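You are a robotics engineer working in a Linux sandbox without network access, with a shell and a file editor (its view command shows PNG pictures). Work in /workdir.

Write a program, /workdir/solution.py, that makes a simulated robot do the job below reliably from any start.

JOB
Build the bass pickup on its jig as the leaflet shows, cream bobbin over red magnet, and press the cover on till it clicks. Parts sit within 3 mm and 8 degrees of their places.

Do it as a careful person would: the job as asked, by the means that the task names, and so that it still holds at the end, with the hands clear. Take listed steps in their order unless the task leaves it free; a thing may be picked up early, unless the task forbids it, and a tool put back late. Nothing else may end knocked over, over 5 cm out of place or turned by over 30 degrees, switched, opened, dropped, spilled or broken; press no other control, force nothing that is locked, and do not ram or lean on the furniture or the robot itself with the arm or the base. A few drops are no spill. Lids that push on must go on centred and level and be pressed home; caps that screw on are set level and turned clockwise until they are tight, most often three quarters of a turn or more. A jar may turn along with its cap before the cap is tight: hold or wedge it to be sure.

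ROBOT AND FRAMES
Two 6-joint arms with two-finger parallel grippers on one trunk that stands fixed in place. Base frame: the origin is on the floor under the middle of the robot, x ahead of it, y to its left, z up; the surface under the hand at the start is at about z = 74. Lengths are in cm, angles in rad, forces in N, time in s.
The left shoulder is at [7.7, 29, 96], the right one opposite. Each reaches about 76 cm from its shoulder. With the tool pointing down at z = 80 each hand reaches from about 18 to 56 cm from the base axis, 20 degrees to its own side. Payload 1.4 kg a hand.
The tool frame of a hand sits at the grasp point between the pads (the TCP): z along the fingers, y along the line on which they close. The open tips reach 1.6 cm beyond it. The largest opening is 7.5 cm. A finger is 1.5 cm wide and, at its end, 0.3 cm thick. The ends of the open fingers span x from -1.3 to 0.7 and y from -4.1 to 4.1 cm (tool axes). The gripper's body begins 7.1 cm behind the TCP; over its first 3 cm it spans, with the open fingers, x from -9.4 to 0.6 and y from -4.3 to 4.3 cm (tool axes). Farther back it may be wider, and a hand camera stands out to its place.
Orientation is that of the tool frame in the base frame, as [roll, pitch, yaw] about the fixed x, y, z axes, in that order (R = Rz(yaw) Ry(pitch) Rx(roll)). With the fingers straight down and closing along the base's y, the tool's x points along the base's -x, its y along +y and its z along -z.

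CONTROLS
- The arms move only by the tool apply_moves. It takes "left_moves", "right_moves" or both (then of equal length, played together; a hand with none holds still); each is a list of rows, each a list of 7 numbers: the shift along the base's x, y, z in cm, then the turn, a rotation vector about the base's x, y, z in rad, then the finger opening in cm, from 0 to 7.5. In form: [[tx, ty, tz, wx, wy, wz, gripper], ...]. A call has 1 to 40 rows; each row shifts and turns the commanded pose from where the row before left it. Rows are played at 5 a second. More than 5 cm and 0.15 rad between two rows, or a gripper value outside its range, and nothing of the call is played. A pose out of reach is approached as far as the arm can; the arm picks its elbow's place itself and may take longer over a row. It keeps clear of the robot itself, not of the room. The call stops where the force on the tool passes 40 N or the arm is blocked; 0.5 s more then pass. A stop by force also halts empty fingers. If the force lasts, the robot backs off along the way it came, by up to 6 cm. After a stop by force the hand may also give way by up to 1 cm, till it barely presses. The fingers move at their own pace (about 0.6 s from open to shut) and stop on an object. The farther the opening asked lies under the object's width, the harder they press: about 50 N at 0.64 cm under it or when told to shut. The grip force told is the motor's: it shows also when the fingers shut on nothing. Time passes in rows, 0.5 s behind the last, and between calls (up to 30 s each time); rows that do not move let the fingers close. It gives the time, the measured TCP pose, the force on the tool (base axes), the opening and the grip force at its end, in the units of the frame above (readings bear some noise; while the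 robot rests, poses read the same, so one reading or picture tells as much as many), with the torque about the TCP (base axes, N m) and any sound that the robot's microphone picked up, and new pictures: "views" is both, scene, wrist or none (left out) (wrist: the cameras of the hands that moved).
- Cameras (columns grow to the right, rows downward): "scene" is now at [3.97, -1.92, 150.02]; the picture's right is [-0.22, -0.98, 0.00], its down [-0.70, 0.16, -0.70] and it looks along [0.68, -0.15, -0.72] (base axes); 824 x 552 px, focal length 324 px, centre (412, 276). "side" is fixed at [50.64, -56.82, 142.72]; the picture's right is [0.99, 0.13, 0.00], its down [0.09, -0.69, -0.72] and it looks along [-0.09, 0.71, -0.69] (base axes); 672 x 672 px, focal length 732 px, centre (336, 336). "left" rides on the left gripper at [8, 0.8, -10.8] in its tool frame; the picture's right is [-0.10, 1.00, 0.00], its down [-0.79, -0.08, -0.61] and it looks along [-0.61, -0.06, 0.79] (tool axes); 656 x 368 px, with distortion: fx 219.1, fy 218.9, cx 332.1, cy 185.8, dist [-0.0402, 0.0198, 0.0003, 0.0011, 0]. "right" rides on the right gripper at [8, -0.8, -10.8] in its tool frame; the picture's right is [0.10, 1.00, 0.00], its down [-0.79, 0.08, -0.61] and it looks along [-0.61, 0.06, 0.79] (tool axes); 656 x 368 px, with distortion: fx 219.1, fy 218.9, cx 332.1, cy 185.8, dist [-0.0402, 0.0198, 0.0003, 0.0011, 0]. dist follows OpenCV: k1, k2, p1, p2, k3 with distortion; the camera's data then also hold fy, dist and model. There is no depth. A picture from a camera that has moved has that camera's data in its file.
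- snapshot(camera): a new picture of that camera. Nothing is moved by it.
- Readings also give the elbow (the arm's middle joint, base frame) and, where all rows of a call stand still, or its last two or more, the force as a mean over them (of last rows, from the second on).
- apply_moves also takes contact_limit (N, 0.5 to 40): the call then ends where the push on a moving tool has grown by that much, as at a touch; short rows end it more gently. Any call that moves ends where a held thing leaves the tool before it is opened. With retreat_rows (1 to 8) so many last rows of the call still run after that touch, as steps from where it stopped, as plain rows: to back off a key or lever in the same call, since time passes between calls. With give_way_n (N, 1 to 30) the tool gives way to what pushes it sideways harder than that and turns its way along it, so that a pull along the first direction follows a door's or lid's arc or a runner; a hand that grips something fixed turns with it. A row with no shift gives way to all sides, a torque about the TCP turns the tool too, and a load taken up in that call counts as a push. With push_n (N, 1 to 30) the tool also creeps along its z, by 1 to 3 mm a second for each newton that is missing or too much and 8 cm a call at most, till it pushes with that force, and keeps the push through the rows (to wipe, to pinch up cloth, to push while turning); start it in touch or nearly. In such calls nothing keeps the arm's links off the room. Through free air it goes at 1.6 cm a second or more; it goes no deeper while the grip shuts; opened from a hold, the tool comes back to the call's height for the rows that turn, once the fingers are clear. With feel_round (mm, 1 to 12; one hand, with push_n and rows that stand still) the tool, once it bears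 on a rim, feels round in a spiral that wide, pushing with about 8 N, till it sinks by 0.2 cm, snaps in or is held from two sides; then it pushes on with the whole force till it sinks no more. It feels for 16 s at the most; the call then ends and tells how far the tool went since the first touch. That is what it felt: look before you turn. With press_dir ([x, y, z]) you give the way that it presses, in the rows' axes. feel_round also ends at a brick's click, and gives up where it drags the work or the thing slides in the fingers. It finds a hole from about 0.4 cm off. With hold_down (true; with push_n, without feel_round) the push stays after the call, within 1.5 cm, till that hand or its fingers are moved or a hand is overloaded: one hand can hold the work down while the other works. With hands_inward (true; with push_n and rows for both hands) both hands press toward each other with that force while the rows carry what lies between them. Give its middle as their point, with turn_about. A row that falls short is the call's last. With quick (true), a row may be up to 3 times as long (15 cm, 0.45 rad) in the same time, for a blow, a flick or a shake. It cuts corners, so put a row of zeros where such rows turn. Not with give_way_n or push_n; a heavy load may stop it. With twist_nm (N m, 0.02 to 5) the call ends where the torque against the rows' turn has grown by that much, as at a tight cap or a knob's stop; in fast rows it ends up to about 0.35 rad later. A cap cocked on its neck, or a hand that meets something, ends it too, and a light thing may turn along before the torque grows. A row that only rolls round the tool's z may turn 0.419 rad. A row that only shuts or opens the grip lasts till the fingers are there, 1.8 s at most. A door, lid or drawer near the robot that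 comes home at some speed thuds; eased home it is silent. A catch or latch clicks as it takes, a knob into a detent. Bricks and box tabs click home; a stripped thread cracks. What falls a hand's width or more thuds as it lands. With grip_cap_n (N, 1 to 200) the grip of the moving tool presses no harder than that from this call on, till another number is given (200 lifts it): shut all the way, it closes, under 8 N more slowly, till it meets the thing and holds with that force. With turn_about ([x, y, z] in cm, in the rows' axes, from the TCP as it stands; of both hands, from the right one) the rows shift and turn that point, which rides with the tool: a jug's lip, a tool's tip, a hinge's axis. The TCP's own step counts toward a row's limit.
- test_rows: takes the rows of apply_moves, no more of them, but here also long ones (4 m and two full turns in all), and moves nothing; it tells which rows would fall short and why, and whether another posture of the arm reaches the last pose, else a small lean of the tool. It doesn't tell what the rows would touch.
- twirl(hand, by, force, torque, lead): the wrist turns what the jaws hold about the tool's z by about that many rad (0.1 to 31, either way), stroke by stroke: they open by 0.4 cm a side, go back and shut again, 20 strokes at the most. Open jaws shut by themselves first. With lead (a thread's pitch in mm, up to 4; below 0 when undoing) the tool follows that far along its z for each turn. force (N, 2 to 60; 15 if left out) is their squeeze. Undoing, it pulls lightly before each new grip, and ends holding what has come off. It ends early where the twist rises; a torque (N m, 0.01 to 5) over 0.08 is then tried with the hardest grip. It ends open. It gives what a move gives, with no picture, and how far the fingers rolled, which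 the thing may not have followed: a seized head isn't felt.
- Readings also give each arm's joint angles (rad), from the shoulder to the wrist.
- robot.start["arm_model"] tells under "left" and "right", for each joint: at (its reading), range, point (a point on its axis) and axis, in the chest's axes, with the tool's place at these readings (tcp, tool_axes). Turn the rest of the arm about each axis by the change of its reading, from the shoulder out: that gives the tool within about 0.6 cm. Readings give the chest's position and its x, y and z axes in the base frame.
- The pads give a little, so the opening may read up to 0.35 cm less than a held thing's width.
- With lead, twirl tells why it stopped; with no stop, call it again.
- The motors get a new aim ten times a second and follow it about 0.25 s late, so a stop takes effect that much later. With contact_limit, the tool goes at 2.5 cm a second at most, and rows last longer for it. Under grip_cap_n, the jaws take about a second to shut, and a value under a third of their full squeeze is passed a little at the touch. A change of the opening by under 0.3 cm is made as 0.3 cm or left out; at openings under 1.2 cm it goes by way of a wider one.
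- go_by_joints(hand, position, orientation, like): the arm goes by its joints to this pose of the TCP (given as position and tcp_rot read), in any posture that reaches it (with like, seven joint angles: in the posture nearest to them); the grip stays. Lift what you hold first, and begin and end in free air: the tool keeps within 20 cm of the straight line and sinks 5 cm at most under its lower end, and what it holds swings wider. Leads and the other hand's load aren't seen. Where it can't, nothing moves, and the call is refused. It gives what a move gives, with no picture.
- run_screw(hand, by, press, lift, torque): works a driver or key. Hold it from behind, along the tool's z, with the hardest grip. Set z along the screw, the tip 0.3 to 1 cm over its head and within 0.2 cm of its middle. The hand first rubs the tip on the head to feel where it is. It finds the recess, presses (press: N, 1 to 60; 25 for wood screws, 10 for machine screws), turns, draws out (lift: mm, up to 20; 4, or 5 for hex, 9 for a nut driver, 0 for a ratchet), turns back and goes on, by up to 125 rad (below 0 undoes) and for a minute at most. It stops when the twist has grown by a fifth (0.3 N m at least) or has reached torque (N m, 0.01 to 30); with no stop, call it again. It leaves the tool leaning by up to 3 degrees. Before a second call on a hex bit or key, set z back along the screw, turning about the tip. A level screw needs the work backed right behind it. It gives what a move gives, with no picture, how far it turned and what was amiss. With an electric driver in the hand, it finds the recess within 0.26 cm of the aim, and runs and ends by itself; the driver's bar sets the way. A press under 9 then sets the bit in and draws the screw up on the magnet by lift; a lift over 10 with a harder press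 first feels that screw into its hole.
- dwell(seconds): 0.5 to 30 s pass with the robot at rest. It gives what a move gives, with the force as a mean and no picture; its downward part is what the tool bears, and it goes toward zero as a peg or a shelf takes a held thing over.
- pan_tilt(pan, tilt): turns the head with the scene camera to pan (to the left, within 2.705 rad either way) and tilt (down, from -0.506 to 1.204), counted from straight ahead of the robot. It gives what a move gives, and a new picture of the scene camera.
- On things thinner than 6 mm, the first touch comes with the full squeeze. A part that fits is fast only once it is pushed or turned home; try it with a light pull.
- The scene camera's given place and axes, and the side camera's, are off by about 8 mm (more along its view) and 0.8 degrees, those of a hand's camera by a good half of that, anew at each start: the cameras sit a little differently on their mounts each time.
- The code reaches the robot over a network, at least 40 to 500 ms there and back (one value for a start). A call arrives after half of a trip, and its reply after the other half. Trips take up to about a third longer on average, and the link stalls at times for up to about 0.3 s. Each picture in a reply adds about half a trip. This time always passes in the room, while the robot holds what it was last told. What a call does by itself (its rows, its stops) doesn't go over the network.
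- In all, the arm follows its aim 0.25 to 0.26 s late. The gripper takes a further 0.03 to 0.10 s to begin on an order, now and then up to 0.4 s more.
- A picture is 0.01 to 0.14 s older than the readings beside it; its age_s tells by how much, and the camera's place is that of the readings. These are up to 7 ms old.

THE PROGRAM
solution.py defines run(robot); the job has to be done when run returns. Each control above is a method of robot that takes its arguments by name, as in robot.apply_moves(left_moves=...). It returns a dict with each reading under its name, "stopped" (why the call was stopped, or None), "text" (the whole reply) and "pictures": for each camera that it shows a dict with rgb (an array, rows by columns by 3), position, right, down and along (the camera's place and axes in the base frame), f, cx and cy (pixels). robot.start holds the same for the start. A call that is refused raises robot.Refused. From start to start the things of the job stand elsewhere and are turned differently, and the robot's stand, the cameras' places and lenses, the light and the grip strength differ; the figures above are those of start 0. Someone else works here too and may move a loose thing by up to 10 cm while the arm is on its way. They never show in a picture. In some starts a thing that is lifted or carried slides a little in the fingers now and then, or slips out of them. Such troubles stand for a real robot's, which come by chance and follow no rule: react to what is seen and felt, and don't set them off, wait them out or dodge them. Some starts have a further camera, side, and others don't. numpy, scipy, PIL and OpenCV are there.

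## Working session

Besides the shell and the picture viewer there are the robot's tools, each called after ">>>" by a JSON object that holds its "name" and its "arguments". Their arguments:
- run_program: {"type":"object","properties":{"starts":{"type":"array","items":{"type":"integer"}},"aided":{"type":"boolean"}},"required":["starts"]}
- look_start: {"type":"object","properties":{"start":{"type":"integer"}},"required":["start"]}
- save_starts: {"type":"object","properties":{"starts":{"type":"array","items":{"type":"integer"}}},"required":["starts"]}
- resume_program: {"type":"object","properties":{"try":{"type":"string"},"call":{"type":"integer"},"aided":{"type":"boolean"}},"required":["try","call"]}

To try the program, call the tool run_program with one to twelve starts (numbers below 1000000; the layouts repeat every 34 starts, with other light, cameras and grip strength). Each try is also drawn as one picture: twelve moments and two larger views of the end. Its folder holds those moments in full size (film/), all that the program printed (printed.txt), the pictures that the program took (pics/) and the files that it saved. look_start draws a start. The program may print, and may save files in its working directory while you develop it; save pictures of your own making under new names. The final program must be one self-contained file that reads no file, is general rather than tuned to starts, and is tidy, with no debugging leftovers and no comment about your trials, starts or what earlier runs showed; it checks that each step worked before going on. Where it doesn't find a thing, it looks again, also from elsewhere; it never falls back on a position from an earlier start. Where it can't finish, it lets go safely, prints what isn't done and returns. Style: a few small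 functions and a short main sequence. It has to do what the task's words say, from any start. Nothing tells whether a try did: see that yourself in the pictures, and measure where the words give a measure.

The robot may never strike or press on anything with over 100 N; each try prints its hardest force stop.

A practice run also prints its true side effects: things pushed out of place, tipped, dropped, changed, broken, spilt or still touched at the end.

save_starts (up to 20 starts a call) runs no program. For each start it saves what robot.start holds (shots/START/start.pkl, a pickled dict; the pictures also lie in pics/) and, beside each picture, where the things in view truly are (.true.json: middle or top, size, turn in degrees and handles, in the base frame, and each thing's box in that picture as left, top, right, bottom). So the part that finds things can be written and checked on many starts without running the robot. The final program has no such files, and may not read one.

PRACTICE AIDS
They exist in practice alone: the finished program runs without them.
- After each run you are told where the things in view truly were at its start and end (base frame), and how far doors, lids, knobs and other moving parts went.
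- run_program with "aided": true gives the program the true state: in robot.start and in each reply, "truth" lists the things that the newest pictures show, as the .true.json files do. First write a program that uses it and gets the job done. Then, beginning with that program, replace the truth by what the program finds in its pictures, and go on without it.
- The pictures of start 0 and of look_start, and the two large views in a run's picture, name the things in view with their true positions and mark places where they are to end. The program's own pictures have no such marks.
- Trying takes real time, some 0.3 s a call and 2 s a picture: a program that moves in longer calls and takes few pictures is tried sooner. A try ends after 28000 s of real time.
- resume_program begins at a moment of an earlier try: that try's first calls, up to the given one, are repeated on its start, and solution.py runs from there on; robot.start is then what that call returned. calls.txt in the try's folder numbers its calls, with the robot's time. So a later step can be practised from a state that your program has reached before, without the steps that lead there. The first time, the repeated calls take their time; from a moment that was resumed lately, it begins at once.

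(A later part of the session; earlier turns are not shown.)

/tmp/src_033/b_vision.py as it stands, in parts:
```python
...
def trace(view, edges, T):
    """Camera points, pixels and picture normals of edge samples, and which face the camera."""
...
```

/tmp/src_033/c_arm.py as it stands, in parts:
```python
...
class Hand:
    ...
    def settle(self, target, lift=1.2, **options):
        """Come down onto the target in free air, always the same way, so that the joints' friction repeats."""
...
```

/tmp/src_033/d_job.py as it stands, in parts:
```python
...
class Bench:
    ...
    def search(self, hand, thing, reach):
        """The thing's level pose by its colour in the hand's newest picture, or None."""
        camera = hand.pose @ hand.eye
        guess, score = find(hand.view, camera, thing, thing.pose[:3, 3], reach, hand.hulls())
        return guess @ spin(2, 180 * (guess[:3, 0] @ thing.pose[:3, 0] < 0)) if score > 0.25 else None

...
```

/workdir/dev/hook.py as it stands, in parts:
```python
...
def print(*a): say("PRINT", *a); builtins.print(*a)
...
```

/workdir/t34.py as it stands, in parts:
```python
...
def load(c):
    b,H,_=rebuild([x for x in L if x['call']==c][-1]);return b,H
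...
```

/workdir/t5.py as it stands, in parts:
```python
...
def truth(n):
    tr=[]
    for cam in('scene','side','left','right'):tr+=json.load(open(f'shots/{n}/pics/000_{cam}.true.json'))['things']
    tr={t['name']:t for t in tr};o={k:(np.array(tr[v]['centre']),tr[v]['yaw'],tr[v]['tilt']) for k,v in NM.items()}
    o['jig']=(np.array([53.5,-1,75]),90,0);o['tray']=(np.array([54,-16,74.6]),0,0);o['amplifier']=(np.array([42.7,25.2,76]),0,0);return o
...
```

```bash
cd /workdir && sed -n 55,112p runs/034_start123/trace.txt | cut -c1-220; python3 - <<'E'
import pickle,numpy as np
np.set_printoptions(precision=2,suppress=True,linewidth=200)
f=open('runs/034_start123/settle.pkl','rb');L=[]
while True:
    try:L.append(pickle.load(f))
    except EOFError:break
for r in L:
    if 125<r['call']<260: print(r['call'],r['side'][0],(r['g']*[1,1,1,57,57,57]).round(2),(r['sag']*1e3).round(),r['way'],np.degrees(r['q']).round())
E
```

```text
[126 354s]   r cream 0.88#12(0.89) [0.75/325 dh 0.09] d 0.12/1.3 at[44.38  2.5  74.66] 103 0
[126 354s] plan cream right True tilt 30 yaw 103 at [0.   0.   0.18] q [ 37.  51.  80.  33.  65. -66.]
[127 359s]   r cream 0.86#0 [0.70/218 dh 0.22] d 0.12/0.1 at[44.41  2.39 74.72] 103 0
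[129 363s]   r cream 0.85#0 [0.64/234 dh 0.13] d 0.02/0.1 at[44.42  2.39 74.7 ] 103 0
[132 371s] pick cream open 1.98 corner [-0.05 -0.01  0.15]
[138 390s]   LAND [0.73/240 dh 0.10] 0.11/-0.12 0.08/0.00 0.19/-0.31 0.09/0.20 from [ 0.02 -0.01  1.32] to [ 0.06  0.01  0.83  0.15 -0.07 -0.01] F3.4
[141 399s]   LAND [0.72/236 dh 0.12] 0.06/-0.23 0.05/-0.06 from [-0.07 -0.21  1.06] to [ 0.01 -0.23  0.82 -0.11 -0.16 -0.12] F2.9
[146 416s]   LAND [0.73/240 dh 0.07] 0.10/0.32 0.10/-0.04 0.14/0.03 0.03/-0.09 from [ 0.   -0.03  1.07] to [ 0.11  0.01  0.84  0.15 -0.39  0.13] F3.3
[150 428s]   LAND [0.71/237 dh 0.11] 0.04/-0.18 0.08/0.25 0.08/-0.07 from [-0.1  -0.26  1.06] to [ 0.02 -0.21  0.85  0.3  -0.04  0.19] F3.8
[153 438s]   LAND [0.73/238 dh 0.08] 0.01/0.04 0.01/-0.11 from [-0.   -0.25  1.04] to [ 0.11 -0.2   0.83  0.05 -0.24  0.09] F3.4
[156 448s]   LAND [0.71/241 dh 0.07] 0.10/-0.14 0.01/0.17 from [-0.14  0.05  1.37] to [-0.11  0.06  0.83  0.1   0.06 -0.03] F6.5
[159 457s]   LAND [0.71/236 dh 0.10] 0.16/0.29 0.06/-0.07 from [-0.08 -0.31  1.08] to [-0.07 -0.38  0.83 -0.06 -0.19 -0.04] F5.3
[162 467s]   LAND [0.72/233 dh 0.09] 0.14/-0.20 0.03/-0.19 from [-0.14 -0.04  0.96] to [-0.16 -0.06  0.83  0.08  0.13 -0.13] F4.5
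[165 477s]   LAND [0.70/238 dh 0.09] 0.14/-0.09 0.04/0.09 from [-0.1  -0.25  1.27] to [ 0.   -0.23  0.83  0.23 -0.41 -0.07] F5.9
[173 496s]   release [ 0.04 -0.05 -0.06] [0.55 0.3  3.09] sag [ -3.   5. -37.  25.  -6.  -5.]
[173 496s] put_aside cream None
[176 502s]   r cream 0.87#12(0.87) [0.75/295 dh 0.14] d 0.09/0.4 at[40.24  0.42 74.63] 90 0
[176 502s] plan cream right True tilt 30 yaw 90 at [0.   0.   0.18] q [ 38.  40. 102.  15.  69. -51.]
[177 506s]   r cream 0.87#0 [0.65/268 dh 0.15] d 0.09/0.1 at[40.26  0.35 74.67] 90 0
[179 511s]   r cream 0.85#0 [0.66/262 dh 0.10] d 0.03/0.1 at[40.28  0.33 74.65] 90 0
[186 531s] pick cream open 1.98 corner [ 0.04 -0.01  0.1 ]
[193 554s]   LAND [0.73/232 dh 0.10] 0.29/-0.31 0.07/0.18 0.18/-0.25 0.10/0.03 from [-0.15 -0.06  1.17] to [-0.2  -0.08  0.84  0.24  0.41 -0.11] F5.2
[199 574s]   LAND [0.73/235 dh 0.10] 0.23/-0.31 0.19/-0.16 0.22/-0.24 0.14/-0.14 from [-0.09 -0.29  1.04] to [-0.06 -0.31  0.83 -0.01  0.02  0.07] F3.9
[210 610s]   LAND [0.73/228 dh 0.11] 0.27/-0.27 0.44/-0.30 0.68/-0.38 0.13/-0.31 from [-0.15 -0.33  0.82] to [-0.15 -0.33  0.82  0.15  0.27 -0.04] F5.7
[243 715s]   release [-0.   -0.02 -0.02] [0.41 0.4  3.07] sag [ -8.  13. -41.  26. -15.  -8.]
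[243 715s] put_aside cream None
[246 721s]   r cream 0.85#12(0.86) [0.74/311 dh 0.15] d 0.06/0.2 at[40.35  0.32 74.62] 90 0
[246 721s] plan cream right True tilt 30 yaw 90 at [0.   0.   0.18] q [ 38.  40. 102.  15.  69. -50.]
[247 725s]   r cream 0.87#0 [0.66/263 dh 0.15] d 0.07/0.1 at[40.36  0.26 74.65] 90 0
[249 730s]   r cream 0.86#0 [0.63/260 dh 0.11] d 0.05/0.1 at[40.38  0.22 74.65] 90 0
[252 737s]   r cream* 0.76#0 [0.65/265 dh 0.09] d 0.06/0.4 
[252 737s] pick cream open 1.98 corner [ 0.02 -0.01  0.19]
[307 915s]   release [0.01 0.05 0.01] [0.25 0.39 3.01] sag [ -8.  15. -44.  30. -15.  -8.]
[307 915s] put_aside cream None
[310 921s]   r cream 0.87#12(0.87) [0.72/268 dh 0.17] d 0.06/0.3 at[40.05  0.65 74.6 ] 90 0
[310 921s] plan cream right True tilt 30 yaw 90 at [0.   0.   0.18] q [ 39.  40. 102.  14.  70. -49.]
[311 925s]   r cream 0.88#0 [0.65/248 dh 0.12] d 0.08/0.1 at[40.07  0.58 74.63] 90 0
[313 930s]   r cream 0.86#0 [0.62/246 dh 0.12] d 0.02/0.1 at[40.08  0.56 74.63] 90 0
[320 950s] pick cream open 1.98 corner [ 0.19 -0.01  0.13]
[379 1141s]   release [-0.19 -0.1  -0.22] [-0.28  0.4   2.7 ] sag [ -8.  17. -50.  43. -15.  -8.]
[379 1141s] put_aside cream None
[382 1146s]   r cream 0.87#12(0.88) [0.73/240 dh 0.08] d 0.09/0.1 at[39.55  0.76 74.58] 90 0
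[382 1146s] plan cream right True tilt 30 yaw 90 at [0.   0.   0.18] q [ 39.  39. 103.  14.  70. -49.]
[383 1151s]   r cream 0.87#0 [0.66/210 dh 0.19] d 0.06/0.1 at[39.58  0.71 74.61] 90 0
[385 1155s]   r cream 0.85#0 [0.65/212 dh 0.14] d 0.04/0.1 at[39.61  0.71 74.59] 90 0
[391 1174s] pick MISHAP the hand does not get where it should
[391 1174s] PRINT cream bobbin: the hand does not get where it should; trying again
[395 1183s]   r cream 0.88#12(0.88) [0.72/244 dh 0.13] d 0.07/0.2 at[39.46  0.75 74.57] 90 0
[395 1183s] plan cream left True tilt 35 yaw -90 at [0.   0.   0.18] q [ 36.  39. 106.   8.  60. -48.]
[398 1194s]   l cream 0.88#0 [0.73/315 dh 0.10] d 0.07/0.4 at[39.51  0.79 74.6 ] 90 0
[400 1199s]   l cream 0.86#0 [0.72/244 dh 0.27] d 0.05/0.1 at[39.56  0.79 74.59] 90 0
[403 1206s] pick cream open 1.98 corner [-0.03  0.    0.14]
[411 1232s]   LAND [0.73/257 dh 0.07] 0.08/-0.15 0.14/0.36 0.22/-0.13 0.14/0.27 from [ 0.12 -0.01  1.42] to [-0.02  0.14  0.05  0.03  0.27 -0.04] F3.0
[414 1238s]   release [-0.02  0.   -0.29] [ 0.22 -0.2   2.47] sag [ -1.   1. -14.   5.  -2.  -1.]
[417 1244s]   l cream 0.82#6(0.82) [0.76/348 dh 0.21] d 0.19/0.2 OFF[ 0.01  0.02  0.01 -0.06 -0.01 -0.05]
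[417 1244s] install cream True
[419 1248s]   l black 0.61#12(0.61) [0.74/342 dh 0.08] d 0.13/0.6 at[34.38 -2.53 74.6 ] 73 0
[419 1248s] plan black right True tilt 40 yaw 73 at [0.   0.   0.18] q [ 39.  26. 135. -19.  72. -29.]
128 r [ 0.14  0.13  0.2   0.19 -0.22  0.03] [ -3.   3. -14.   5.  -7.  -4.] [ 1 -1 -1  1  1  1] [ 36.  50.  79.  35.  65. -66.]
130 r [ 0.04 -0.05 -0.04 -0.    0.11  0.05] [ -1.   1. -12.   2.  -5.  -2.] [ 1 -1 -1  1  1  1] [ 36.  52.  79.  33.  65. -67.]
134 r [-0.09  0.07 -0.12  0.19  0.04  0.15] [ -2.   2. -18.   8.  -2.  -1.] [ 1 -1 -1  1  1  1] [ 30.  58.  58.  45.  66. -60.]
135 r [ 0.06 -0.05  0.    0.02 -0.07 -0.07] [ -1.   2. -19.   9.  -3.  -1.] [ 1 -1 -1  1  1  1] [ 30.  58.  58.  44.  67. -60.]
136 r [-0.12 -0.14 -0.31 -0.06  0.18 -0.3 ] [ -0.   5. -33.  20.  -3.  -4.] [ 1 -1 -1  1  1  1] [ 30.  58.  59.  43.  67. -59.]
137 r [ 0.03  0.09  0.2  -0.04 -0.16  0.09] [ -1.   5. -28.  16.  -4.  -4.] [ 1 -1 -1  1  1  1] [ 30.  58.  58.  44.  67. -60.]
139 r [-0.03 -0.05 -0.23  0.06  0.22  0.2 ] [ -0.   1. -27.  15.  -1.  -0.] [ 1 -1 -1  1  1  1] [ 29.  58.  59.  44.  66. -60.]
140 r [-0.05  0.03 -0.06 -0.22  0.14 -0.12] [ -1.  -1. -24.  12.  -4.  -3.] [ 1 -1 -1  1  1  1] [ 29.  58.  59.  44.  67. -60.]
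142 r [ 0.08  0.05  0.32  0.17 -0.28 -0.1 ] [ -1.   4. -24.  13.  -4.  -5.] [ 1 -1 -1  1  1  1] [ 30.  58.  58.  44.  66. -60.]
143 r [-0.03 -0.1  -0.04 -0.2   0.06 -0.13] [ -1.   4. -26.  12.  -6.  -6.] [ 1 -1 -1  1  1  1] [ 30.  58.  59.  44.  67. -60.]
144 r [-0.13  0.05  0.03  0.21  0.22  0.13] [ -1.   6. -29.  12.  -2.  -5.] [ 1 -1 -1  1  1  1] [ 30.  58.  58.  44.  66. -60.]
145 r [ 0.02 -0.01 -0.09 -0.08 -0.18  0.13] [ -2.   6. -32.  15.  -4.  -3.] [ 1 -1 -1  1  1  1] [ 30.  58.  58.  44.  67. -60.]
147 r [-0.02 -0.04 -0.18 -0.18  0.09 -0.1 ] [ -2.   4. -32.  17.  -6.  -4.] [ 1 -1 -1  1  1  1] [ 29.  58.  59.  44.  66. -60.]
148 r [ 0.05  0.07  0.25  0.19 -0.24 -0.09] [ -2.   9. -34.  19.  -6.  -6.] [ 1 -1 -1  1  1  1] [ 29.  57.  59.  43.  66. -60.]
149 r [-0.03 -0.07 -0.07  0.03  0.1   0.08] [ -1.   9. -36.  19.  -4.  -4.] [ 1 -1 -1  1  1  1] [ 29.  58.  59.  44.  66. -60.]
151 r [-0.01 -0.01  0.04  0.09 -0.15 -0.13] [ -1.  13. -44.  25.  -4.  -6.] [ 1 -1 -1  1  1  1] [ 29.  57.  60.  43.  66. -60.]
152 r [ 0.   -0.01 -0.11 -0.1   0.07  0.19] [ -1.   9. -40.  22.  -4.  -3.] [ 1 -1 -1  1  1  1] [ 29.  58.  59.  44.  66. -60.]
154 r [-0.1  -0.02 -0.14  0.11  0.07  0.08] [ -1.  11. -49.  29.  -2.  -2.] [ 1 -1 -1  1  1  1] [ 30.  58.  60.  43.  66. -60.]
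155 r [ 0.01 -0.01  0.17 -0.08  0.01  0.01] [ -1.  12. -45.  23.  -3.  -1.] [ 1 -1 -1  1  1  1] [ 30.  57.  59.  44.  66. -60.]
157 r [ 0.1   0.13  0.29  0.09 -0.29 -0.1 ] [ -2.  14. -40.  21.  -5.  -4.] [ 1 -1 -1  1  1  1] [ 29.  57.  59.  43.  66. -60.]
158 r [-0.03 -0.06 -0.07 -0.   -0.   -0.07] [ -2.  16. -46.  26.  -5.  -5.] [ 1 -1 -1  1  1  1] [ 29.  57.  60.  43.  66. -60.]
160 r [-0.09 -0.1  -0.2   0.03  0.37 -0.19] [ -1.  15. -50.  27.  -3.  -7.] [ 1 -1 -1  1  1  1] [ 29.  58.  60.  43.  66. -60.]
161 r [ 0.03 -0.01 -0.19  0.16  0.04 -0.03] [  1.  13. -50.  33.  -0.  -7.] [ 1 -1 -1  1  1  1] [ 29.  58.  60.  43.  66. -60.]
163 r [-0.13  0.03 -0.09 -0.35 -0.01  0.07] [ -2.  14. -50.  34.  -5.  -8.] [ 1 -1 -1  1  1  1] [ 29.  57.  60.  43.  66. -60.]
164 r [-0.04  0.    0.09 -0.14  0.06  0.03] [ -3.  14. -47.  28.  -6.  -7.] [ 1 -1 -1  1  1  1] [ 29.  57.  59.  44.  66. -60.]
168 r [ 0.23  0.21 -0.01 -0.03  0.07  0.09] [ -3.   5. -31.  21.  -6.  -7.] [ 1 -1 -1  1  1  1] [ 38.  39. 101.  17.  68. -51.]
169 r [-0.09 -0.12 -0.18 -0.07  0.01  0.07] [ -3.   5. -37.  25.  -6.  -5.] [ 1 -1 -1  1  1  1] [ 38.  39. 103.  15.  68. -51.]
178 r [ 0.26  0.11  0.29  0.09  0.02 -0.09] [ -1.   4. -24.  14.  -5.  -5.] [ 1 -1 -1  1  1  1] [ 38.  38. 101.  18.  69. -51.]
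180 r [ 0.03  0.08  0.1   0.13 -0.3  -0.05] [ -3.   7. -27.  19.  -6.  -7.] [ 1 -1 -1  1  1  1] [ 38.  40. 102.  15.  69. -51.]
181 r [-0.06  0.03 -0.14  0.    0.14  0.08] [ -3.   4. -26.  20.  -5.  -6.] [ 1 -1 -1  1  1  1] [ 38.  40. 102.  15.  69. -51.]
182 r [-0.05 -0.05 -0.13 -0.18  0.03 -0.13] [ -4.   2. -28.  22.  -7.  -8.] [ 1 -1 -1  1  1  1] [ 38.  40. 102.  15.  69. -51.]
183 r [ 0.13  0.06  0.21  0.15 -0.4   0.01] [ -4.   6. -28.  23.  -9.  -7.] [ 1 -1 -1  1  1  1] [ 38.  40. 102.  15.  69. -51.]
184 r [-0.03  0.06 -0.06  0.11  0.15  0.02] [ -4.   4. -27.  24.  -7.  -8.] [ 1 -1 -1  1  1  1] [ 38.  40. 102.  15.  69. -51.]
188 r [-0.23 -0.18 -0.04 -0.23  0.22  0.09] [ -4.  10. -39.  25.  -7.  -6.] [ 1 -1 -1  1  1  1] [ 30.  58.  57.  46.  66. -60.]
189 r [-0.24 -0.16 -0.31 -0.04  0.49 -0.18] [ -3.  13. -50.  31.  -5.  -8.] [ 1 -1 -1  1  1  1] [ 30.  58.  58.  45.  66. -59.]
190 r [-0.01 -0.07  0.18 -0.06 -0.18 -0.16] [ -2.  19. -50.  33.  -7.  -8.] [ 1 -1 -1  1  1  1] [ 30.  58.  58.  45.  67. -59.]
191 r [-0.12 -0.14 -0.25 -0.37  0.38 -0.08] [ -2.  16. -50.  30. -10.  -8.] [ 1 -1 -1  1  1  1] [ 30.  59.  57.  45.  67. -60.]
192 r [-0.08 -0.05  0.03  0.12 -0.07 -0.07] [ -2.  22. -50.  38.  -9.  -8.] [ 1 -1 -1  1  1  1] [ 30.  58.  58.  44.  66. -59.]
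194 r [-0.24 -0.07 -0.23 -0.16  0.63 -0.02] [ -2.  20. -50.  33.  -7.  -8.] [ 1 -1 -1  1  1  1] [ 30.  59.  57.  45.  66. -60.]
195 r [-0.19 -0.12 -0.31 -0.02  0.37  0.22] [ -1.  19. -50.  36.  -3.  -4.] [ 1 -1 -1  1  1  1] [ 29.  59.  58.  45.  66. -60.]
196 r [-0.15 -0.11 -0.16 -0.39  0.33 -0.29] [ -1.  19. -50.  35.  -7.  -8.] [ 1 -1 -1  1  1  1] [ 29.  59.  58.  45.  66. -60.]
197 r [-0.22 -0.05 -0.24 -0.31  0.48 -0.1 ] [ -2.  17. -50.  32.  -8.  -8.] [ 1 -1 -1  1  1  1] [ 30.  59.  58.  45.  66. -60.]
198 r [-0.11 -0.09 -0.14  0.04  0.08  0.01] [ -2.  20. -50.  39.  -7.  -7.] [ 1 -1 -1  1  1  1] [ 29.  58.  58.  45.  66. -60.]
200 r [-0.29 -0.15 -0.26 -0.06  0.57  0.15] [ -1.  21. -50.  39.  -3.  -5.] [ 1 -1 -1  1  1  1] [ 30.  59.  58.  45.  66. -60.]
201 r [-0.38 -0.22 -0.25 -0.49  0.69 -0.35] [ -1.  25. -50.  39.  -6.  -8.] [ 1 -1 -1  1  1  1] [ 30.  58.  58.  45.  67. -59.]
202 r [-0.23 -0.11 -0.28 -0.42  0.43  0.18] [ -2.  22. -50.  35.  -8.  -6.] [ 1 -1 -1  1  1  1] [ 30.  59.  57.  45.  66. -60.]
203 r [-0.27 -0.14 -0.31 -0.15  0.63 -0.02] [ -1.  22. -50.  34.  -6.  -6.] [ 1 -1 -1  1  1  1] [ 30.  59.  58.  45.  66. -60.]
204 r [-0.25 -0.2  -0.29 -0.5   0.35 -0.42] [ -2.  25. -50.  40. -11.  -8.] [ 1 -1 -1  1  1  1] [ 30.  58.  58.  45.  67. -59.]
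205 r [-0.44 -0.1  -0.32 -0.16  1.05 -0.03] [ -2.  24. -50.  35.  -6.  -8.] [ 1 -1 -1  1  1  1] [ 29.  59.  58.  45.  66. -60.]
206 r [-0.22 -0.15 -0.27 -0.35  0.42 -0.22] [ -2.  24. -50.  37.  -8.  -8.] [ 1 -1 -1  1  1  1] [ 29.  58.  58.  45.  66. -60.]
207 r [-0.37 -0.24 -0.3  -0.31  0.57 -0.19] [ -2.  30. -50.  42.  -9.  -8.] [ 1 -1 -1  1  1  1] [ 29.  58.  59.  45.  66. -60.]
208 r [-0.62 -0.28 -0.38 -0.5   1.27  0.11] [ -2.  31. -50.  33.  -6.  -7.] [ 1 -1 -1  1  1  1] [ 29.  58.  58.  46.  66. -60.]
209 r [-0.09 -0.09 -0.31 -0.05  0.64 -0.22] [  0.  24. -47.  30.  -3.  -8.] [ 1 -1 -1  1  1  1] [ 29.  59.  57.  45.  66. -60.]
211 r [-0.27 -0.03 -0.23 -0.27  0.14 -0.18] [ -2.  30. -50.  40.  -7.  -8.] [ 1 -1 -1  1  1  1] [ 30.  58.  58.  45.  67. -60.]
212 r [-0.26 -0.17 -0.3  -0.1   0.81  0.06] [ -1.  27. -50.  34.  -2.  -6.] [ 1 -1 -1  1  1  1] [ 29.  59.  57.  46.  66. -60.]
213 r [-0.19 -0.23 -0.38 -0.84  0.61 -0.36] [ -1.  21. -49.  27. -10.  -8.] [ 1 -1 -1  1  1  1] [ 29.  59.  57.  46.  67. -60.]
214 r [-0.21 -0.14 -0.32 -0.21  0.23 -0.06] [ -1.  24. -50.  35. -11.  -8.] [ 1 -1 -1  1  1  1] [ 29.  59.  58.  45.  66. -60.]
215 r [-0.43 -0.14 -0.31 -0.26  0.91 -0.25] [ -2.  25. -50.  35.  -9.  -8.] [ 1 -1 -1  1  1  1] [ 29.  59.  58.  45.  66. -60.]
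216 r [-0.33 -0.17 -0.31 -0.26  0.72 -0.42] [ -1.  27. -50.  38.  -9.  -8.] [ 1 -1 -1  1  1  1] [ 30.  59.  58.  45.  66. -59.]
217 r [-0.33 -0.16 -0.33 -0.34  0.69 -0.28] [ -2.  29. -50.  39. -10.  -8.] [ 1 -1 -1  1  1  1] [ 30.  59.  57.  45.  66. -60.]
218 r [-0.52 -0.24 -0.33 -0.25  1.06 -0.06] [ -1.  32. -50.  38.  -6.  -8.] [ 1 -1 -1  1  1  1] [ 30.  59.  58.  46.  66. -60.]
219 r [-0.34 -0.16 -0.34 -0.27  0.56  0.06] [ -1.  34. -50.  40.  -5.  -7.] [ 1 -1 -1  1  1  1] [ 30.  59.  57.  45.  66. -60.]
220 r [-0.41 -0.23 -0.32 -0.22  0.91 -0.2 ] [ -0.  35. -50.  40.  -2.  -8.] [ 1 -1 -1  1  1  1] [ 30.  59.  57.  46.  66. -60.]
221 r [-0.5  -0.21 -0.37 -0.96  0.98 -0.39] [ -3.  34. -50.  33. -10.  -8.] [ 1 -1 -1  1  1  1] [ 30.  59.  58.  46.  67. -60.]
222 r [-0.16 -0.   -0.34 -0.11  0.77 -0.11] [ -3.  25. -43.  25.  -6.  -8.] [ 1 -1 -1  1  1  1] [ 29.  59.  57.  46.  66. -60.]
223 r [-0.24 -0.14 -0.33 -0.01  0.24 -0.21] [ -2.  31. -50.  40.  -6.  -8.] [ 1 -1 -1  1  1  1] [ 29.  58.  58.  44.  66. -60.]
224 r [-0.46 -0.26 -0.36 -0.76  1.05 -0.32] [ -3.  30. -50.  31.  -9.  -8.] [ 1 -1 -1  1  1  1] [ 29.  59.  57.  46.  67. -60.]
225 r [-0.22 -0.03 -0.33 -0.18  0.41 -0.21] [ -4.  29. -50.  36. -10.  -8.] [ 1 -1 -1  1  1  1] [ 29.  59.  58.  45.  66. -60.]
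226 r [-0.27 -0.16 -0.31 -0.38  0.83 -0.32] [ -4.  25. -50.  31. -10.  -8.] [ 1 -1 -1  1  1  1] [ 30.  60.  56.  46.  66. -60.]
227 r [-0.2  -0.17 -0.34 -0.07  0.47 -0.44] [ -3.  28. -50.  40.  -9.  -8.] [ 1 -1 -1  1  1  1] [ 29.  59.  57.  46.  66. -60.]
228 r [-0.31 -0.14 -0.34 -0.25  1.08 -0.27] [ -2.  22. -48.  31.  -5.  -8.] [ 1 -1 -1  1  1  1] [ 29.  60.  56.  47.  66. -60.]
229 r [-0.33 -0.14 -0.23 -0.29  0.53 -0.2 ] [ -2.  26. -50.  34.  -6.  -8.] [ 1 -1 -1  1  1  1] [ 30.  59.  56.  46.  67. -60.]
230 r [-0.29 -0.17 -0.32 -0.31  0.48 -0.29] [ -2.  29. -50.  40.  -8.  -8.] [ 1 -1 -1  1  1  1] [ 30.  59.  57.  46.  67. -60.]
231 r [-0.59 -0.32 -0.38 -0.95  1.13 -0.11] [ -4.  30. -50.  30. -13.  -8.] [ 1 -1 -1  1  1  1] [ 30.  59.  58.  46.  67. -60.]
232 r [-0.25 -0.1  -0.32  0.17  0.62 -0.19] [ -2.  31. -50.  37.  -7.  -8.] [ 1 -1 -1  1  1  1] [ 29.  58.  58.  45.  66. -60.]
233 r [-0.31 -0.22 -0.37 -0.47  0.83 -0.63] [ -2.  31. -50.  37.  -9.  -8.] [ 1 -1 -1  1  1  1] [ 29.  59.  58.  46.  67. -59.]
234 r [-0.4  -0.2  -0.33 -0.42  0.84 -0.46] [ -2.  33. -50.  38. -10.  -8.] [ 1 -1 -1  1  1  1] [ 29.  58.  58.  45.  66. -60.]
235 r [-0.51 -0.23 -0.38 -0.47  1.19 -0.49] [ -3.  34. -50.  36. -10.  -8.] [ 1 -1 -1  1  1  1] [ 29.  58.  58.  46.  66. -59.]
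238 r [-0.45  0.   -0.71 -0.75  1.18 -0.02] [ -7.  18. -45.  30. -10.  -8.] [ 1 -1 -1  1  1  1] [ 38.  40. 100.  18.  69. -51.]
239 r [-0.05 -0.05 -0.17 -0.55  0.3  -0.5 ] [ -8.  13. -41.  26. -15.  -8.] [ 1 -1 -1  1  1  1] [ 38.  40. 101.  17.  69. -51.]
248 r [ 0.07  0.12  0.11  0.05  0.07 -0.52] [ -8.  13. -38.  25. -15.  -8.] [ 1 -1 -1  1  1  1] [ 38.  38. 101.  17.  69. -50.]
250 r [ 0.03  0.05  0.05  0.24  0.16 -0.35] [ -7.  14. -37.  27. -13.  -8.] [ 1 -1 -1  1  1  1] [ 38.  40. 102.  15.  69. -50.]
254 r [-0.28 -0.33 -0.27 -0.08  0.26 -0.3 ] [ -5.  25. -50.  43. -12.  -8.] [ 1 -1 -1  1  1  1] [ 29.  57.  59.  45.  67. -59.]
255 r [-0.51 -0.34 -0.27 -0.37  1.1  -0.35] [ -3.  30. -50.  40. -10.  -8.] [ 1 -1 -1  1  1  1] [ 30.  58.  59.  45.  66. -59.]
256 r [-0.48 -0.31 -0.32 -0.63  1.01 -0.35] [ -3.  33. -50.  36. -12.  -8.] [ 1 -1 -1  1  1  1] [ 30.  58.  59.  45.  67. -59.]
257 r [-0.34 -0.19 -0.34 -0.18  0.78 -0.37] [ -2.  35. -50.  39. -11.  -8.] [ 1 -1 -1  1  1  1] [ 30.  58.  59.  44.  66. -59.]
258 r [-0.44 -0.15 -0.33 -0.26  0.91 -0.11] [ -3.  35. -50.  38.  -8.  -8.] [ 1 -1 -1  1  1  1] [ 30.  58.  58.  45.  66. -59.]
259 r [-0.36 -0.1  -0.29 -0.43  0.82 -0.25] [ -4.  34. -50.  34.  -9.  -8.] [ 1 -1 -1  1  1  1] [ 30.  59.  58.  45.  67. -59.]
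```

```bash
cd /workdir && python3 - <<'E'
import pickle,numpy as np,glob
np.set_printoptions(precision=2,suppress=True,linewidth=220)
for d in sorted(glob.glob('runs/03[34]_start*'),key=lambda s:int(s.split('start')[1])):
    f=open(d+'/settle.pkl','rb');L=[]
    while True:
        try:L.append(pickle.load(f))
        except EOFError:break
    R=[r for r in L if r['side']=='right']
    S=np.array([r['sag'] for r in R])*1e3
    n=len(R)
    idx=np.linspace(3,n-1,12).astype(int)
    print(d[5:],n,len(L)-n,'elbow',S[idx,2].round().astype(int),'sh',S[idx,1].round().astype(int),'min',S[:,2].min().round(), 'lim', (abs(S)>=np.array([8,35,50,50,15,8])-.01).mean(0).round(2))
E
```

```text
033_start96 89 19 elbow [-19  -9 -15 -13  -6   3  -5  -8  -5   0   1   2] sh [-4 -7  1 -2 -4 -7 -3 -1  5 -1  2 -3] min -27.0 lim [0. 0. 0. 0. 0. 0.]
033_start101 76 19 elbow [-22 -16 -20 -19 -13 -10 -10  -9  -5  -5   4   3] sh [ -8  -1   3   2  -1  -5  -7  -8  -8  -8 -14 -19] min -24.0 lim [0. 0. 0. 0. 0. 0.]
033_start102 111 27 elbow [-12  -9 -11 -15 -17  -9  -8 -10   0  -2 -11  -7] sh [-9 -5 -7  1  2 -1 -5 -1 -7 -6 -1 -4] min -32.0 lim [0. 0. 0. 0. 0. 0.]
033_start103 69 47 elbow [-11 -10 -16  -5  -6 -13   2  11  -1   9   9  12] sh [ -8  -5   1  -4  -5  -2 -11 -13 -10 -16 -16 -16] min -23.0 lim [0.   0.   0.   0.   0.   0.06]
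033_start104 84 20 elbow [-21 -12 -26  -7  -9  -9  -9  -9  -8  -4  11   6] sh [ 1 -4  8 -4  0 -4  1  1  2  1 -6 -4] min -26.0 lim [0. 0. 0. 0. 0. 0.]
033_start105 80 43 elbow [-13 -14 -14 -15 -25 -21 -18 -29 -25 -15 -15 -10] sh [ 3 -6 -3  0  0 -2  0  3  4  0  0 -5] min -35.0 lim [0.   0.   0.   0.   0.01 0.12]
033_start106 86 39 elbow [-22  19  -6 -17 -20  -8 -17 -11 -10  -6   9   7] sh [ -4  -6  -4   0  -3  -7  -1  -4  -3  -6 -12 -12] min -22.0 lim [0. 0. 0. 0. 0. 0.]
033_start107 83 39 elbow [ -3 -10  -8 -10 -17 -14 -18 -17 -16 -15 -11 -17] sh [-10  -7  -3  -3   0  -4  -2  -7  -5  -5  -2  -1] min -29.0 lim [0. 0. 0. 0. 0. 0.]
033_start108 77 36 elbow [-27  -4 -10 -13  -3 -16 -10 -15  -6  -7  -6  -6] sh [  1 -10  -5  -4  -6  -2  -2   4  -2  -1  -4  -5] min -27.0 lim [0. 0. 0. 0. 0. 0.]
033_start109 100 20 elbow [-14  -9 -11  -7  -4  -5  -7  -1   4   0   6  10] sh [ -1 -11  -7  -2  -2  -2  -1  -1  -4  -6  -8  -6] min -18.0 lim [0.   0.   0.   0.   0.   0.02]
033_start110 87 16 elbow [-21 -16  -9  -6 -15  -2 -20 -11 -11 -14 -13   3] sh [ 1 -2 -7 -4  0 -3  4 -2  3  4  2 -9] min -21.0 lim [0. 0. 0. 0. 0. 0.]
033_start111 98 18 elbow [-15  -9 -20 -24 -31 -18 -24 -14 -14 -12  -9   0] sh [ 0 -7  1  1  6  5  7  1  0  1 -3 -6] min -37.0 lim [0. 0. 0. 0. 0. 0.]
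034_start112 88 20 elbow [-14  -9 -22 -12 -19 -23 -21 -21 -16 -18 -22 -18] sh [-5 -2  0 -1  3  6  6  2  1  3  9  7] min -28.0 lim [0. 0. 0. 0. 0. 0.]
034_start113 92 21 elbow [-17  -6  -8  -7 -10 -15  -7  -2  -7   4  -4   1] sh [  4  -6  -2  -8  -4  -5  -4  -9  -7 -14 -11 -10] min -30.0 lim [0.   0.   0.   0.   0.   0.01]
034_start114 84 19 elbow [-17 -14  -8  -6  -7  -6  -2  -4  -6  -7  -9  -9] sh [-4 -3 -5 -3  0  0 -3  1  2  2  1  0] min -28.0 lim [0. 0. 0. 0. 0. 0.]
034_start115 108 60 elbow [-16   4 -21 -15 -18 -21 -33 -28 -32 -33 -35 -23] sh [ 1 34  2 -6 -4  1  1  3  2  2  4 -1] min -38.0 lim [0.   0.01 0.   0.   0.03 0.17]
034_start116 108 17 elbow [-24 -16 -22 -17  -9  -1   9   2  12   0   2  -8] sh [ -1  -3   2   4   2  -6 -12  -3  -8  -1  -4  -4] min -31.0 lim [0.   0.   0.   0.   0.   0.13]
034_start117 83 30 elbow [-13 -10   1  -7 -20 -24 -20  -7 -13 -11 -14  -3] sh [-2 -3 -9 -5  3  6  5  0  2  0 -4 -3] min -26.0 lim [0. 0. 0. 0. 0. 0.]
034_start118 99 24 elbow [-12 -13 -16  -9 -15 -31 -25 -28 -22 -13  -8 -11] sh [-7 -7 -4 -3  1  6  1  3  4  0 -2 -4] min -34.0 lim [0.   0.   0.   0.   0.   0.01]
034_start119 87 18 elbow [-21 -15  -5  -3  -6   7   2 -18  -4 -14  -6  -4] sh [-2 -2 -4 -2  2 -3 -5  6 -1  5  5  3] min -21.0 lim [0.   0.   0.   0.   0.   0.05]
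034_start120 64 36 elbow [-25 -17 -17  -6 -15 -11  -7  -1   6   5   5  13] sh [ -1   2   1  -4  -3  -2  -5  -6  -9  -9 -10 -13] min -25.0 lim [0. 0. 0. 0. 0. 0.]
034_start121 93 60 elbow [-12 -20  -9 -14 -26 -28 -23 -27 -23 -16 -22 -15] sh [-5  2 -2 -4  1  5  0  0 -3 -5  0 -7] min -37.0 lim [0. 0. 0. 0. 0. 0.]
034_start122 116 29 elbow [-23 -11 -19  -4  -7 -13  -8  -3 -11  -7  -2   5] sh [-6  0  7 -7 -1  1  0 -4  3  1 -3 -3] min -34.0 lim [0.   0.   0.   0.   0.01 0.03]
034_start123 289 25 elbow [-18 -27 -27 -50 -50 -50 -50 -50 -42 -20 -14 -20] sh [ 3  1  4 27 33 35 25 35 14 -1 -8  0] min -50.0 lim [0.29 0.27 0.49 0.15 0.25 0.62]
```

```bash
cd /workdir && cat ev.py | head -60; python3 - <<'E'
import pickle,numpy as np
f=open('runs/034_start123/truth.pkl','rb');L=[]
while True:
    try:L.append(pickle.load(f))
    except EOFError:break
for c,t in L:
    if c in (138,141,146,150,153,156,159,162,165,193,199,210,411,417):
        print(c,[(x.get('name'),{k:v for k,v in x.items() if k in('middle','top','turn','turn_deg')}) for x in t if 'cream' in str(x.get('name')) or 'plate' in str(x.get('name'))])
print(L[0][1][0])
E
```

```text
exec(open('ov.py').read().split("if __name__")[0])
NM=dict(plate='brass base plate',red='red bar magnet',blue='blue bar magnet',cream='cream bobbin',black='black bobbin',cover='bass pickup cover')
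def truths(d):
    f=open(d+'/truth.pkl','rb');L={}
    try:
        while 1:c,t=pickle.load(f);L[c]=t
    except EOFError:pass
    return L
def tobench(b):return b.jig.pose@inv(level(53.5,-1,75,90))
def truepose(b,tr,t):
    x=[x for x in tr if x['name']==NM[t.name]]
    if not x:return None,None
    return tobench(b)@level(*x[0]['centre'],x[0]['yaw']),x[0]['tilt']
138 [('brass base plate', {}), ('cream bobbin', {})]
141 [('brass base plate', {}), ('cream bobbin', {})]
146 [('brass base plate', {}), ('cream bobbin', {})]
150 [('brass base plate', {}), ('cream bobbin', {})]
153 [('brass base plate', {}), ('cream bobbin', {})]
156 [('brass base plate', {}), ('cream bobbin', {})]
159 [('brass base plate', {}), ('cream bobbin', {})]
162 [('brass base plate', {}), ('cream bobbin', {})]
165 [('brass base plate', {}), ('cream bobbin', {})]
193 [('brass base plate', {}), ('cream bobbin', {})]
199 [('brass base plate', {}), ('cream bobbin', {})]
210 [('brass base plate', {}), ('cream bobbin', {})]
411 [('brass base plate', {}), ('cream bobbin', {})]
417 [('brass base plate', {}), ('cream bobbin', {})]
{'name': 'brass base plate', 'centre': [44.0, 14.2, 76.0], 'size': [11.4, 5.0, 1.6], 'yaw': -90.0, 'tilt': 0, 'foot_top_z': [75.2, 76.8]}
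```

```bash
cd /workdir && python3 - <<'E'
import pickle,numpy as np
f=open('runs/034_start123/truth.pkl','rb');L=[]
while True:
    try:L.append(pickle.load(f))
    except EOFError:break
for c,t in L:
    if c in (137,138,140,141,145,146,149,150,153,156,159,162,165,193,199,210,410,411,417):
        print(c,[(x['centre'],x['yaw'],x['tilt']) for x in t if 'cream' in x['name'] or 'plate' in x['name']])
E
grep -h "LAND" runs/03[234]_start*/trace.txt | wc -l
python3 - <<'E'
import glob,re,numpy as np
# bobbin landings: where they were and whether they went in
rows=[]
for d in glob.glob('/workdir/runs/03[1234]_start*'):
    cur=None
    for l in open(d+'/trace.txt'):
        m=re.search(r'plan (\w+) (\w+)',l)
        if m: cur=m.groups()
        if 'LAND' in l and cur[0] in('cream','black'):
            a,b=re.findall(r'from \[(.*?)\] to \[(.*?)\]',l)[0]
            a=np.array(a.split(),float);b=np.array(b.split(),float)
            rows.append((d.split('start')[1],cur,a,b))
for side in('right','left'):
    R=[r for r in rows if r[1][1]==side]
    ok=[r for r in R if r[3][2]<0.63];bad=[r for r in R if r[3][2]>=0.63]
    print(side,len(ok),len(bad))
    print(' ok from',np.mean([r[2] for r in ok],0).round(2),np.std([r[2] for r in ok],0).round(2),'to',np.mean([r[3] for r in ok],0).round(2),np.std([r[3] for r in ok],0).round(2))
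    for r in bad: print('  ',r[0],r[1][0],r[2],r[3])
E
```

```text
137 [([53.5, -1.0, 76.8], -90.0, 0), ([52.4, -0.9, 78.7], -90.0, 0)]
138 [([53.5, -1.0, 76.8], -90.0, 0), ([52.4, -0.9, 78.2], -90.0, 1)]
140 [([53.5, -1.0, 76.8], -90.0, 0), ([52.3, -1.1, 78.4], -90.0, 0)]
141 [([53.5, -1.0, 76.8], -90.0, 0), ([52.4, -1.2, 78.2], -90.0, 0)]
145 [([53.5, -1.0, 76.8], -90.0, 0), ([52.4, -1.0, 78.4], -90.0, 1)]
146 [([53.5, -1.0, 76.8], -90.0, 0), ([52.5, -0.9, 78.2], -90.0, 1)]
149 [([53.5, -1.0, 76.8], -90.0, 0), ([52.3, -1.2, 78.4], -90.0, 0)]
150 [([53.5, -1.0, 76.8], -90.0, 0), ([52.4, -1.1, 78.2], -90.0, 1)]
153 [([53.5, -1.0, 76.8], -90.0, 0), ([52.5, -1.1, 78.2], -90.0, 1)]
156 [([53.5, -1.0, 76.8], -90.0, 0), ([52.2, -0.9, 78.2], -90.0, 0)]
159 [([53.5, -1.0, 76.8], -90.0, 0), ([52.3, -1.3, 78.2], -90.0, 1)]
162 [([53.5, -1.0, 76.8], -90.0, 0), ([52.2, -1.0, 78.2], -90.0, 0)]
165 [([53.5, -1.0, 76.8], -90.0, 0), ([52.4, -1.2, 78.2], -90.0, 1)]
193 [([53.5, -1.0, 76.8], -90.0, 0), ([52.2, -1.0, 78.2], -90.0, 0)]
199 [([53.5, -1.0, 76.8], -90.0, 0), ([52.3, -1.2, 78.2], -90.0, 0)]
210 [([53.5, -1.0, 76.8], -90.0, 0), ([52.2, -1.3, 78.2], -90.0, 0)]
410 [([53.5, -1.0, 76.8], -90.0, 0), ([52.5, -1.1, 78.8], -90.0, 0)]
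411 [([53.5, -1.0, 76.8], -90.0, 0), ([52.4, -0.9, 77.4], -90.0, 1)]
417 [([53.5, -1.0, 76.8], -90.0, 0), ([52.4, -1.0, 77.4], -90.0, 0)]
627
right 74 40
 ok from [-0.05 -0.05  1.16] [0.05 0.06 0.12] to [-0.02 -0.08  0.21  0.07  0.04  0.07] [0.04 0.07 0.17 0.22 0.22 0.14]
   100 black [-0.08 -0.14  1.33] [-0.   -0.08  0.73  0.21 -0.13  0.05]
   116 cream [-0.09 -0.04  1.28] [-0.01 -0.01  0.87  0.42  0.04 -0.08]
   92 cream [-0.09  0.04  1.11] [-0.03  0.03  0.84  0.09 -0.17  0.02]
   111 cream [-0.06  0.1   0.8 ] [-0.05  0.1   0.82  0.31  0.04  0.18]
   111 cream [-0.03 -0.22  1.41] [ 0.04 -0.32  0.82  0.21 -0.02  0.05]
   111 cream [-0.06 -0.16  1.2 ] [ 0.1  -0.2   0.81  0.15 -0.17 -0.13]
   111 black [-0.1   0.07  1.03] [-0.09  0.05  0.78  0.09 -0.01  0.05]
   83 cream [-0.07  0.01  1.16] [-0.01  0.04  0.83  0.17 -0.17 -0.14]
   122 black [-0.01 -0.1   1.33] [ 0.26 -0.03  0.77  0.53 -0.1   0.03]
   95 cream [-0.05  0.01  1.1 ] [ 0.06  0.07  0.8   0.33 -0.12 -0.25]
   119 black [-0.04  0.03  1.16] [ 0.16  0.05  0.82  0.85 -0.06  0.07]
   119 black [ 0.01 -0.27  1.15] [ 0.06 -0.26  0.8   0.58  0.09  0.22]
   99 cream [-0.   -0.06  1.23] [ 0.16  0.    0.8   0.17 -0.31 -0.13]
   99 cream [0.06 0.03 1.24] [ 0.21  0.09  0.82  0.41 -0.34  0.04]
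   99 cream [-0.07 -0.21  1.2 ] [-0.06 -0.26  0.8   0.2  -0.08  0.04]
   99 black [-0.14  0.01  1.17] [-0.1  -0.03  0.74  0.42 -0.13  0.11]
   83 cream [0.01 0.02 1.3 ] [ 0.1   0.06  0.85  0.51 -0.1  -0.12]
   83 cream [ 0.05 -0.12  1.33] [ 0.12 -0.17  0.84  0.4  -0.08  0.03]
   83 cream [-0.01 -0.13  1.17] [ 0.11 -0.03  0.83  0.1  -0.21 -0.04]
   83 cream [ 0.01 -0.02  1.28] [ 0.06  0.    0.82  0.15 -0.17  0.01]
   83 cream [-0.02 -0.02  1.08] [ 0.11  0.03  0.82  0.08 -0.06 -0.1 ]
   83 cream [-0.09 -0.13  1.01] [-0.13 -0.16  0.83  0.21  0.32 -0.11]
   91 cream [0.01 0.02 1.16] [ 0.12  0.06  0.83  0.09 -0.38 -0.09]
   91 cream [-0.12 -0.17  1.12] [-0.14 -0.19  0.85  0.36 -0.   -0.03]
   84 black [-0.05 -0.08  1.22] [ 0.08 -0.07  0.75  0.05 -0.1   0.02]
   82 cream [ 0.01 -0.05  1.2 ] [ 0.1  -0.01  0.84  0.34 -0.16 -0.14]
   82 black [ 0.06 -0.09  1.29] [ 0.13 -0.04  0.74  0.27 -0.01  0.02]
   123 cream [ 0.02 -0.01  1.32] [ 0.06  0.01  0.83  0.15 -0.07 -0.01]
   123 cream [-0.07 -0.21  1.06] [ 0.01 -0.23  0.82 -0.11 -0.16 -0.12]
   123 cream [ 0.   -0.03  1.07] [ 0.11  0.01  0.84  0.15 -0.39  0.13]
   123 cream [-0.1  -0.26  1.06] [ 0.02 -0.21  0.85  0.3  -0.04  0.19]
   123 cream [-0.   -0.25  1.04] [ 0.11 -0.2   0.83  0.05 -0.24  0.09]
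   123 cream [-0.14  0.05  1.37] [-0.11  0.06  0.83  0.1   0.06 -0.03]
   123 cream [-0.08 -0.31  1.08] [-0.07 -0.38  0.83 -0.06 -0.19 -0.04]
   123 cream [-0.14 -0.04  0.96] [-0.16 -0.06  0.83  0.08  0.13 -0.13]
   123 cream [-0.1  -0.25  1.27] [ 0.   -0.23  0.83  0.23 -0.41 -0.07]
   123 cream [-0.15 -0.06  1.17] [-0.2  -0.08  0.84  0.24  0.41 -0.11]
   123 cream [-0.09 -0.29  1.04] [-0.06 -0.31  0.83 -0.01  0.02  0.07]
   123 cream [-0.15 -0.33  0.82] [-0.15 -0.33  0.82  0.15  0.27 -0.04]
   109 cream [-0.02  0.07  1.39] [ 0.03  0.09  0.8   0.33 -0.08 -0.21]
left 25 9
 ok from [-0.07  0.04  1.09] [0.06 0.07 0.16] to [-0.01  0.02  0.3  -0.21 -0.11 -0.14] [0.04 0.09 0.15 0.23 0.22 0.11]
   107 black [-0.13  0.01  0.96] [ 0.01  0.04  0.67 -0.41  0.1  -0.13]
   87 black [-0.03  0.02  1.35] [ 0.17 -0.09  0.69 -0.54 -0.41 -0.08]
   95 black [-0.02  0.08  1.2 ] [ 0.1  -0.05  0.73 -0.43 -0.54 -0.22]
   81 black [-0.08  0.08  1.21] [ 0.11  0.03  0.75 -0.43 -0.37 -0.19]
   72 cream [-0.01  0.01  1.19] [ 0.1  -0.03  0.83 -0.32 -0.36 -0.04]
   97 cream [-0.01  0.02  1.24] [-0.11  0.09  0.8   0.02  0.15  0.08]
   97 black [-0.02  0.01  1.38] [ 0.09  0.07  0.73 -0.72  0.01  0.26]
   97 black [-0.03 -0.08  1.17] [-0.02 -0.09  0.78 -0.51 -0.1  -0.02]
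   97 black [-0.16 -0.06  1.19] [-0.04 -0.06  0.76 -0.16 -0.12  0.12]
```

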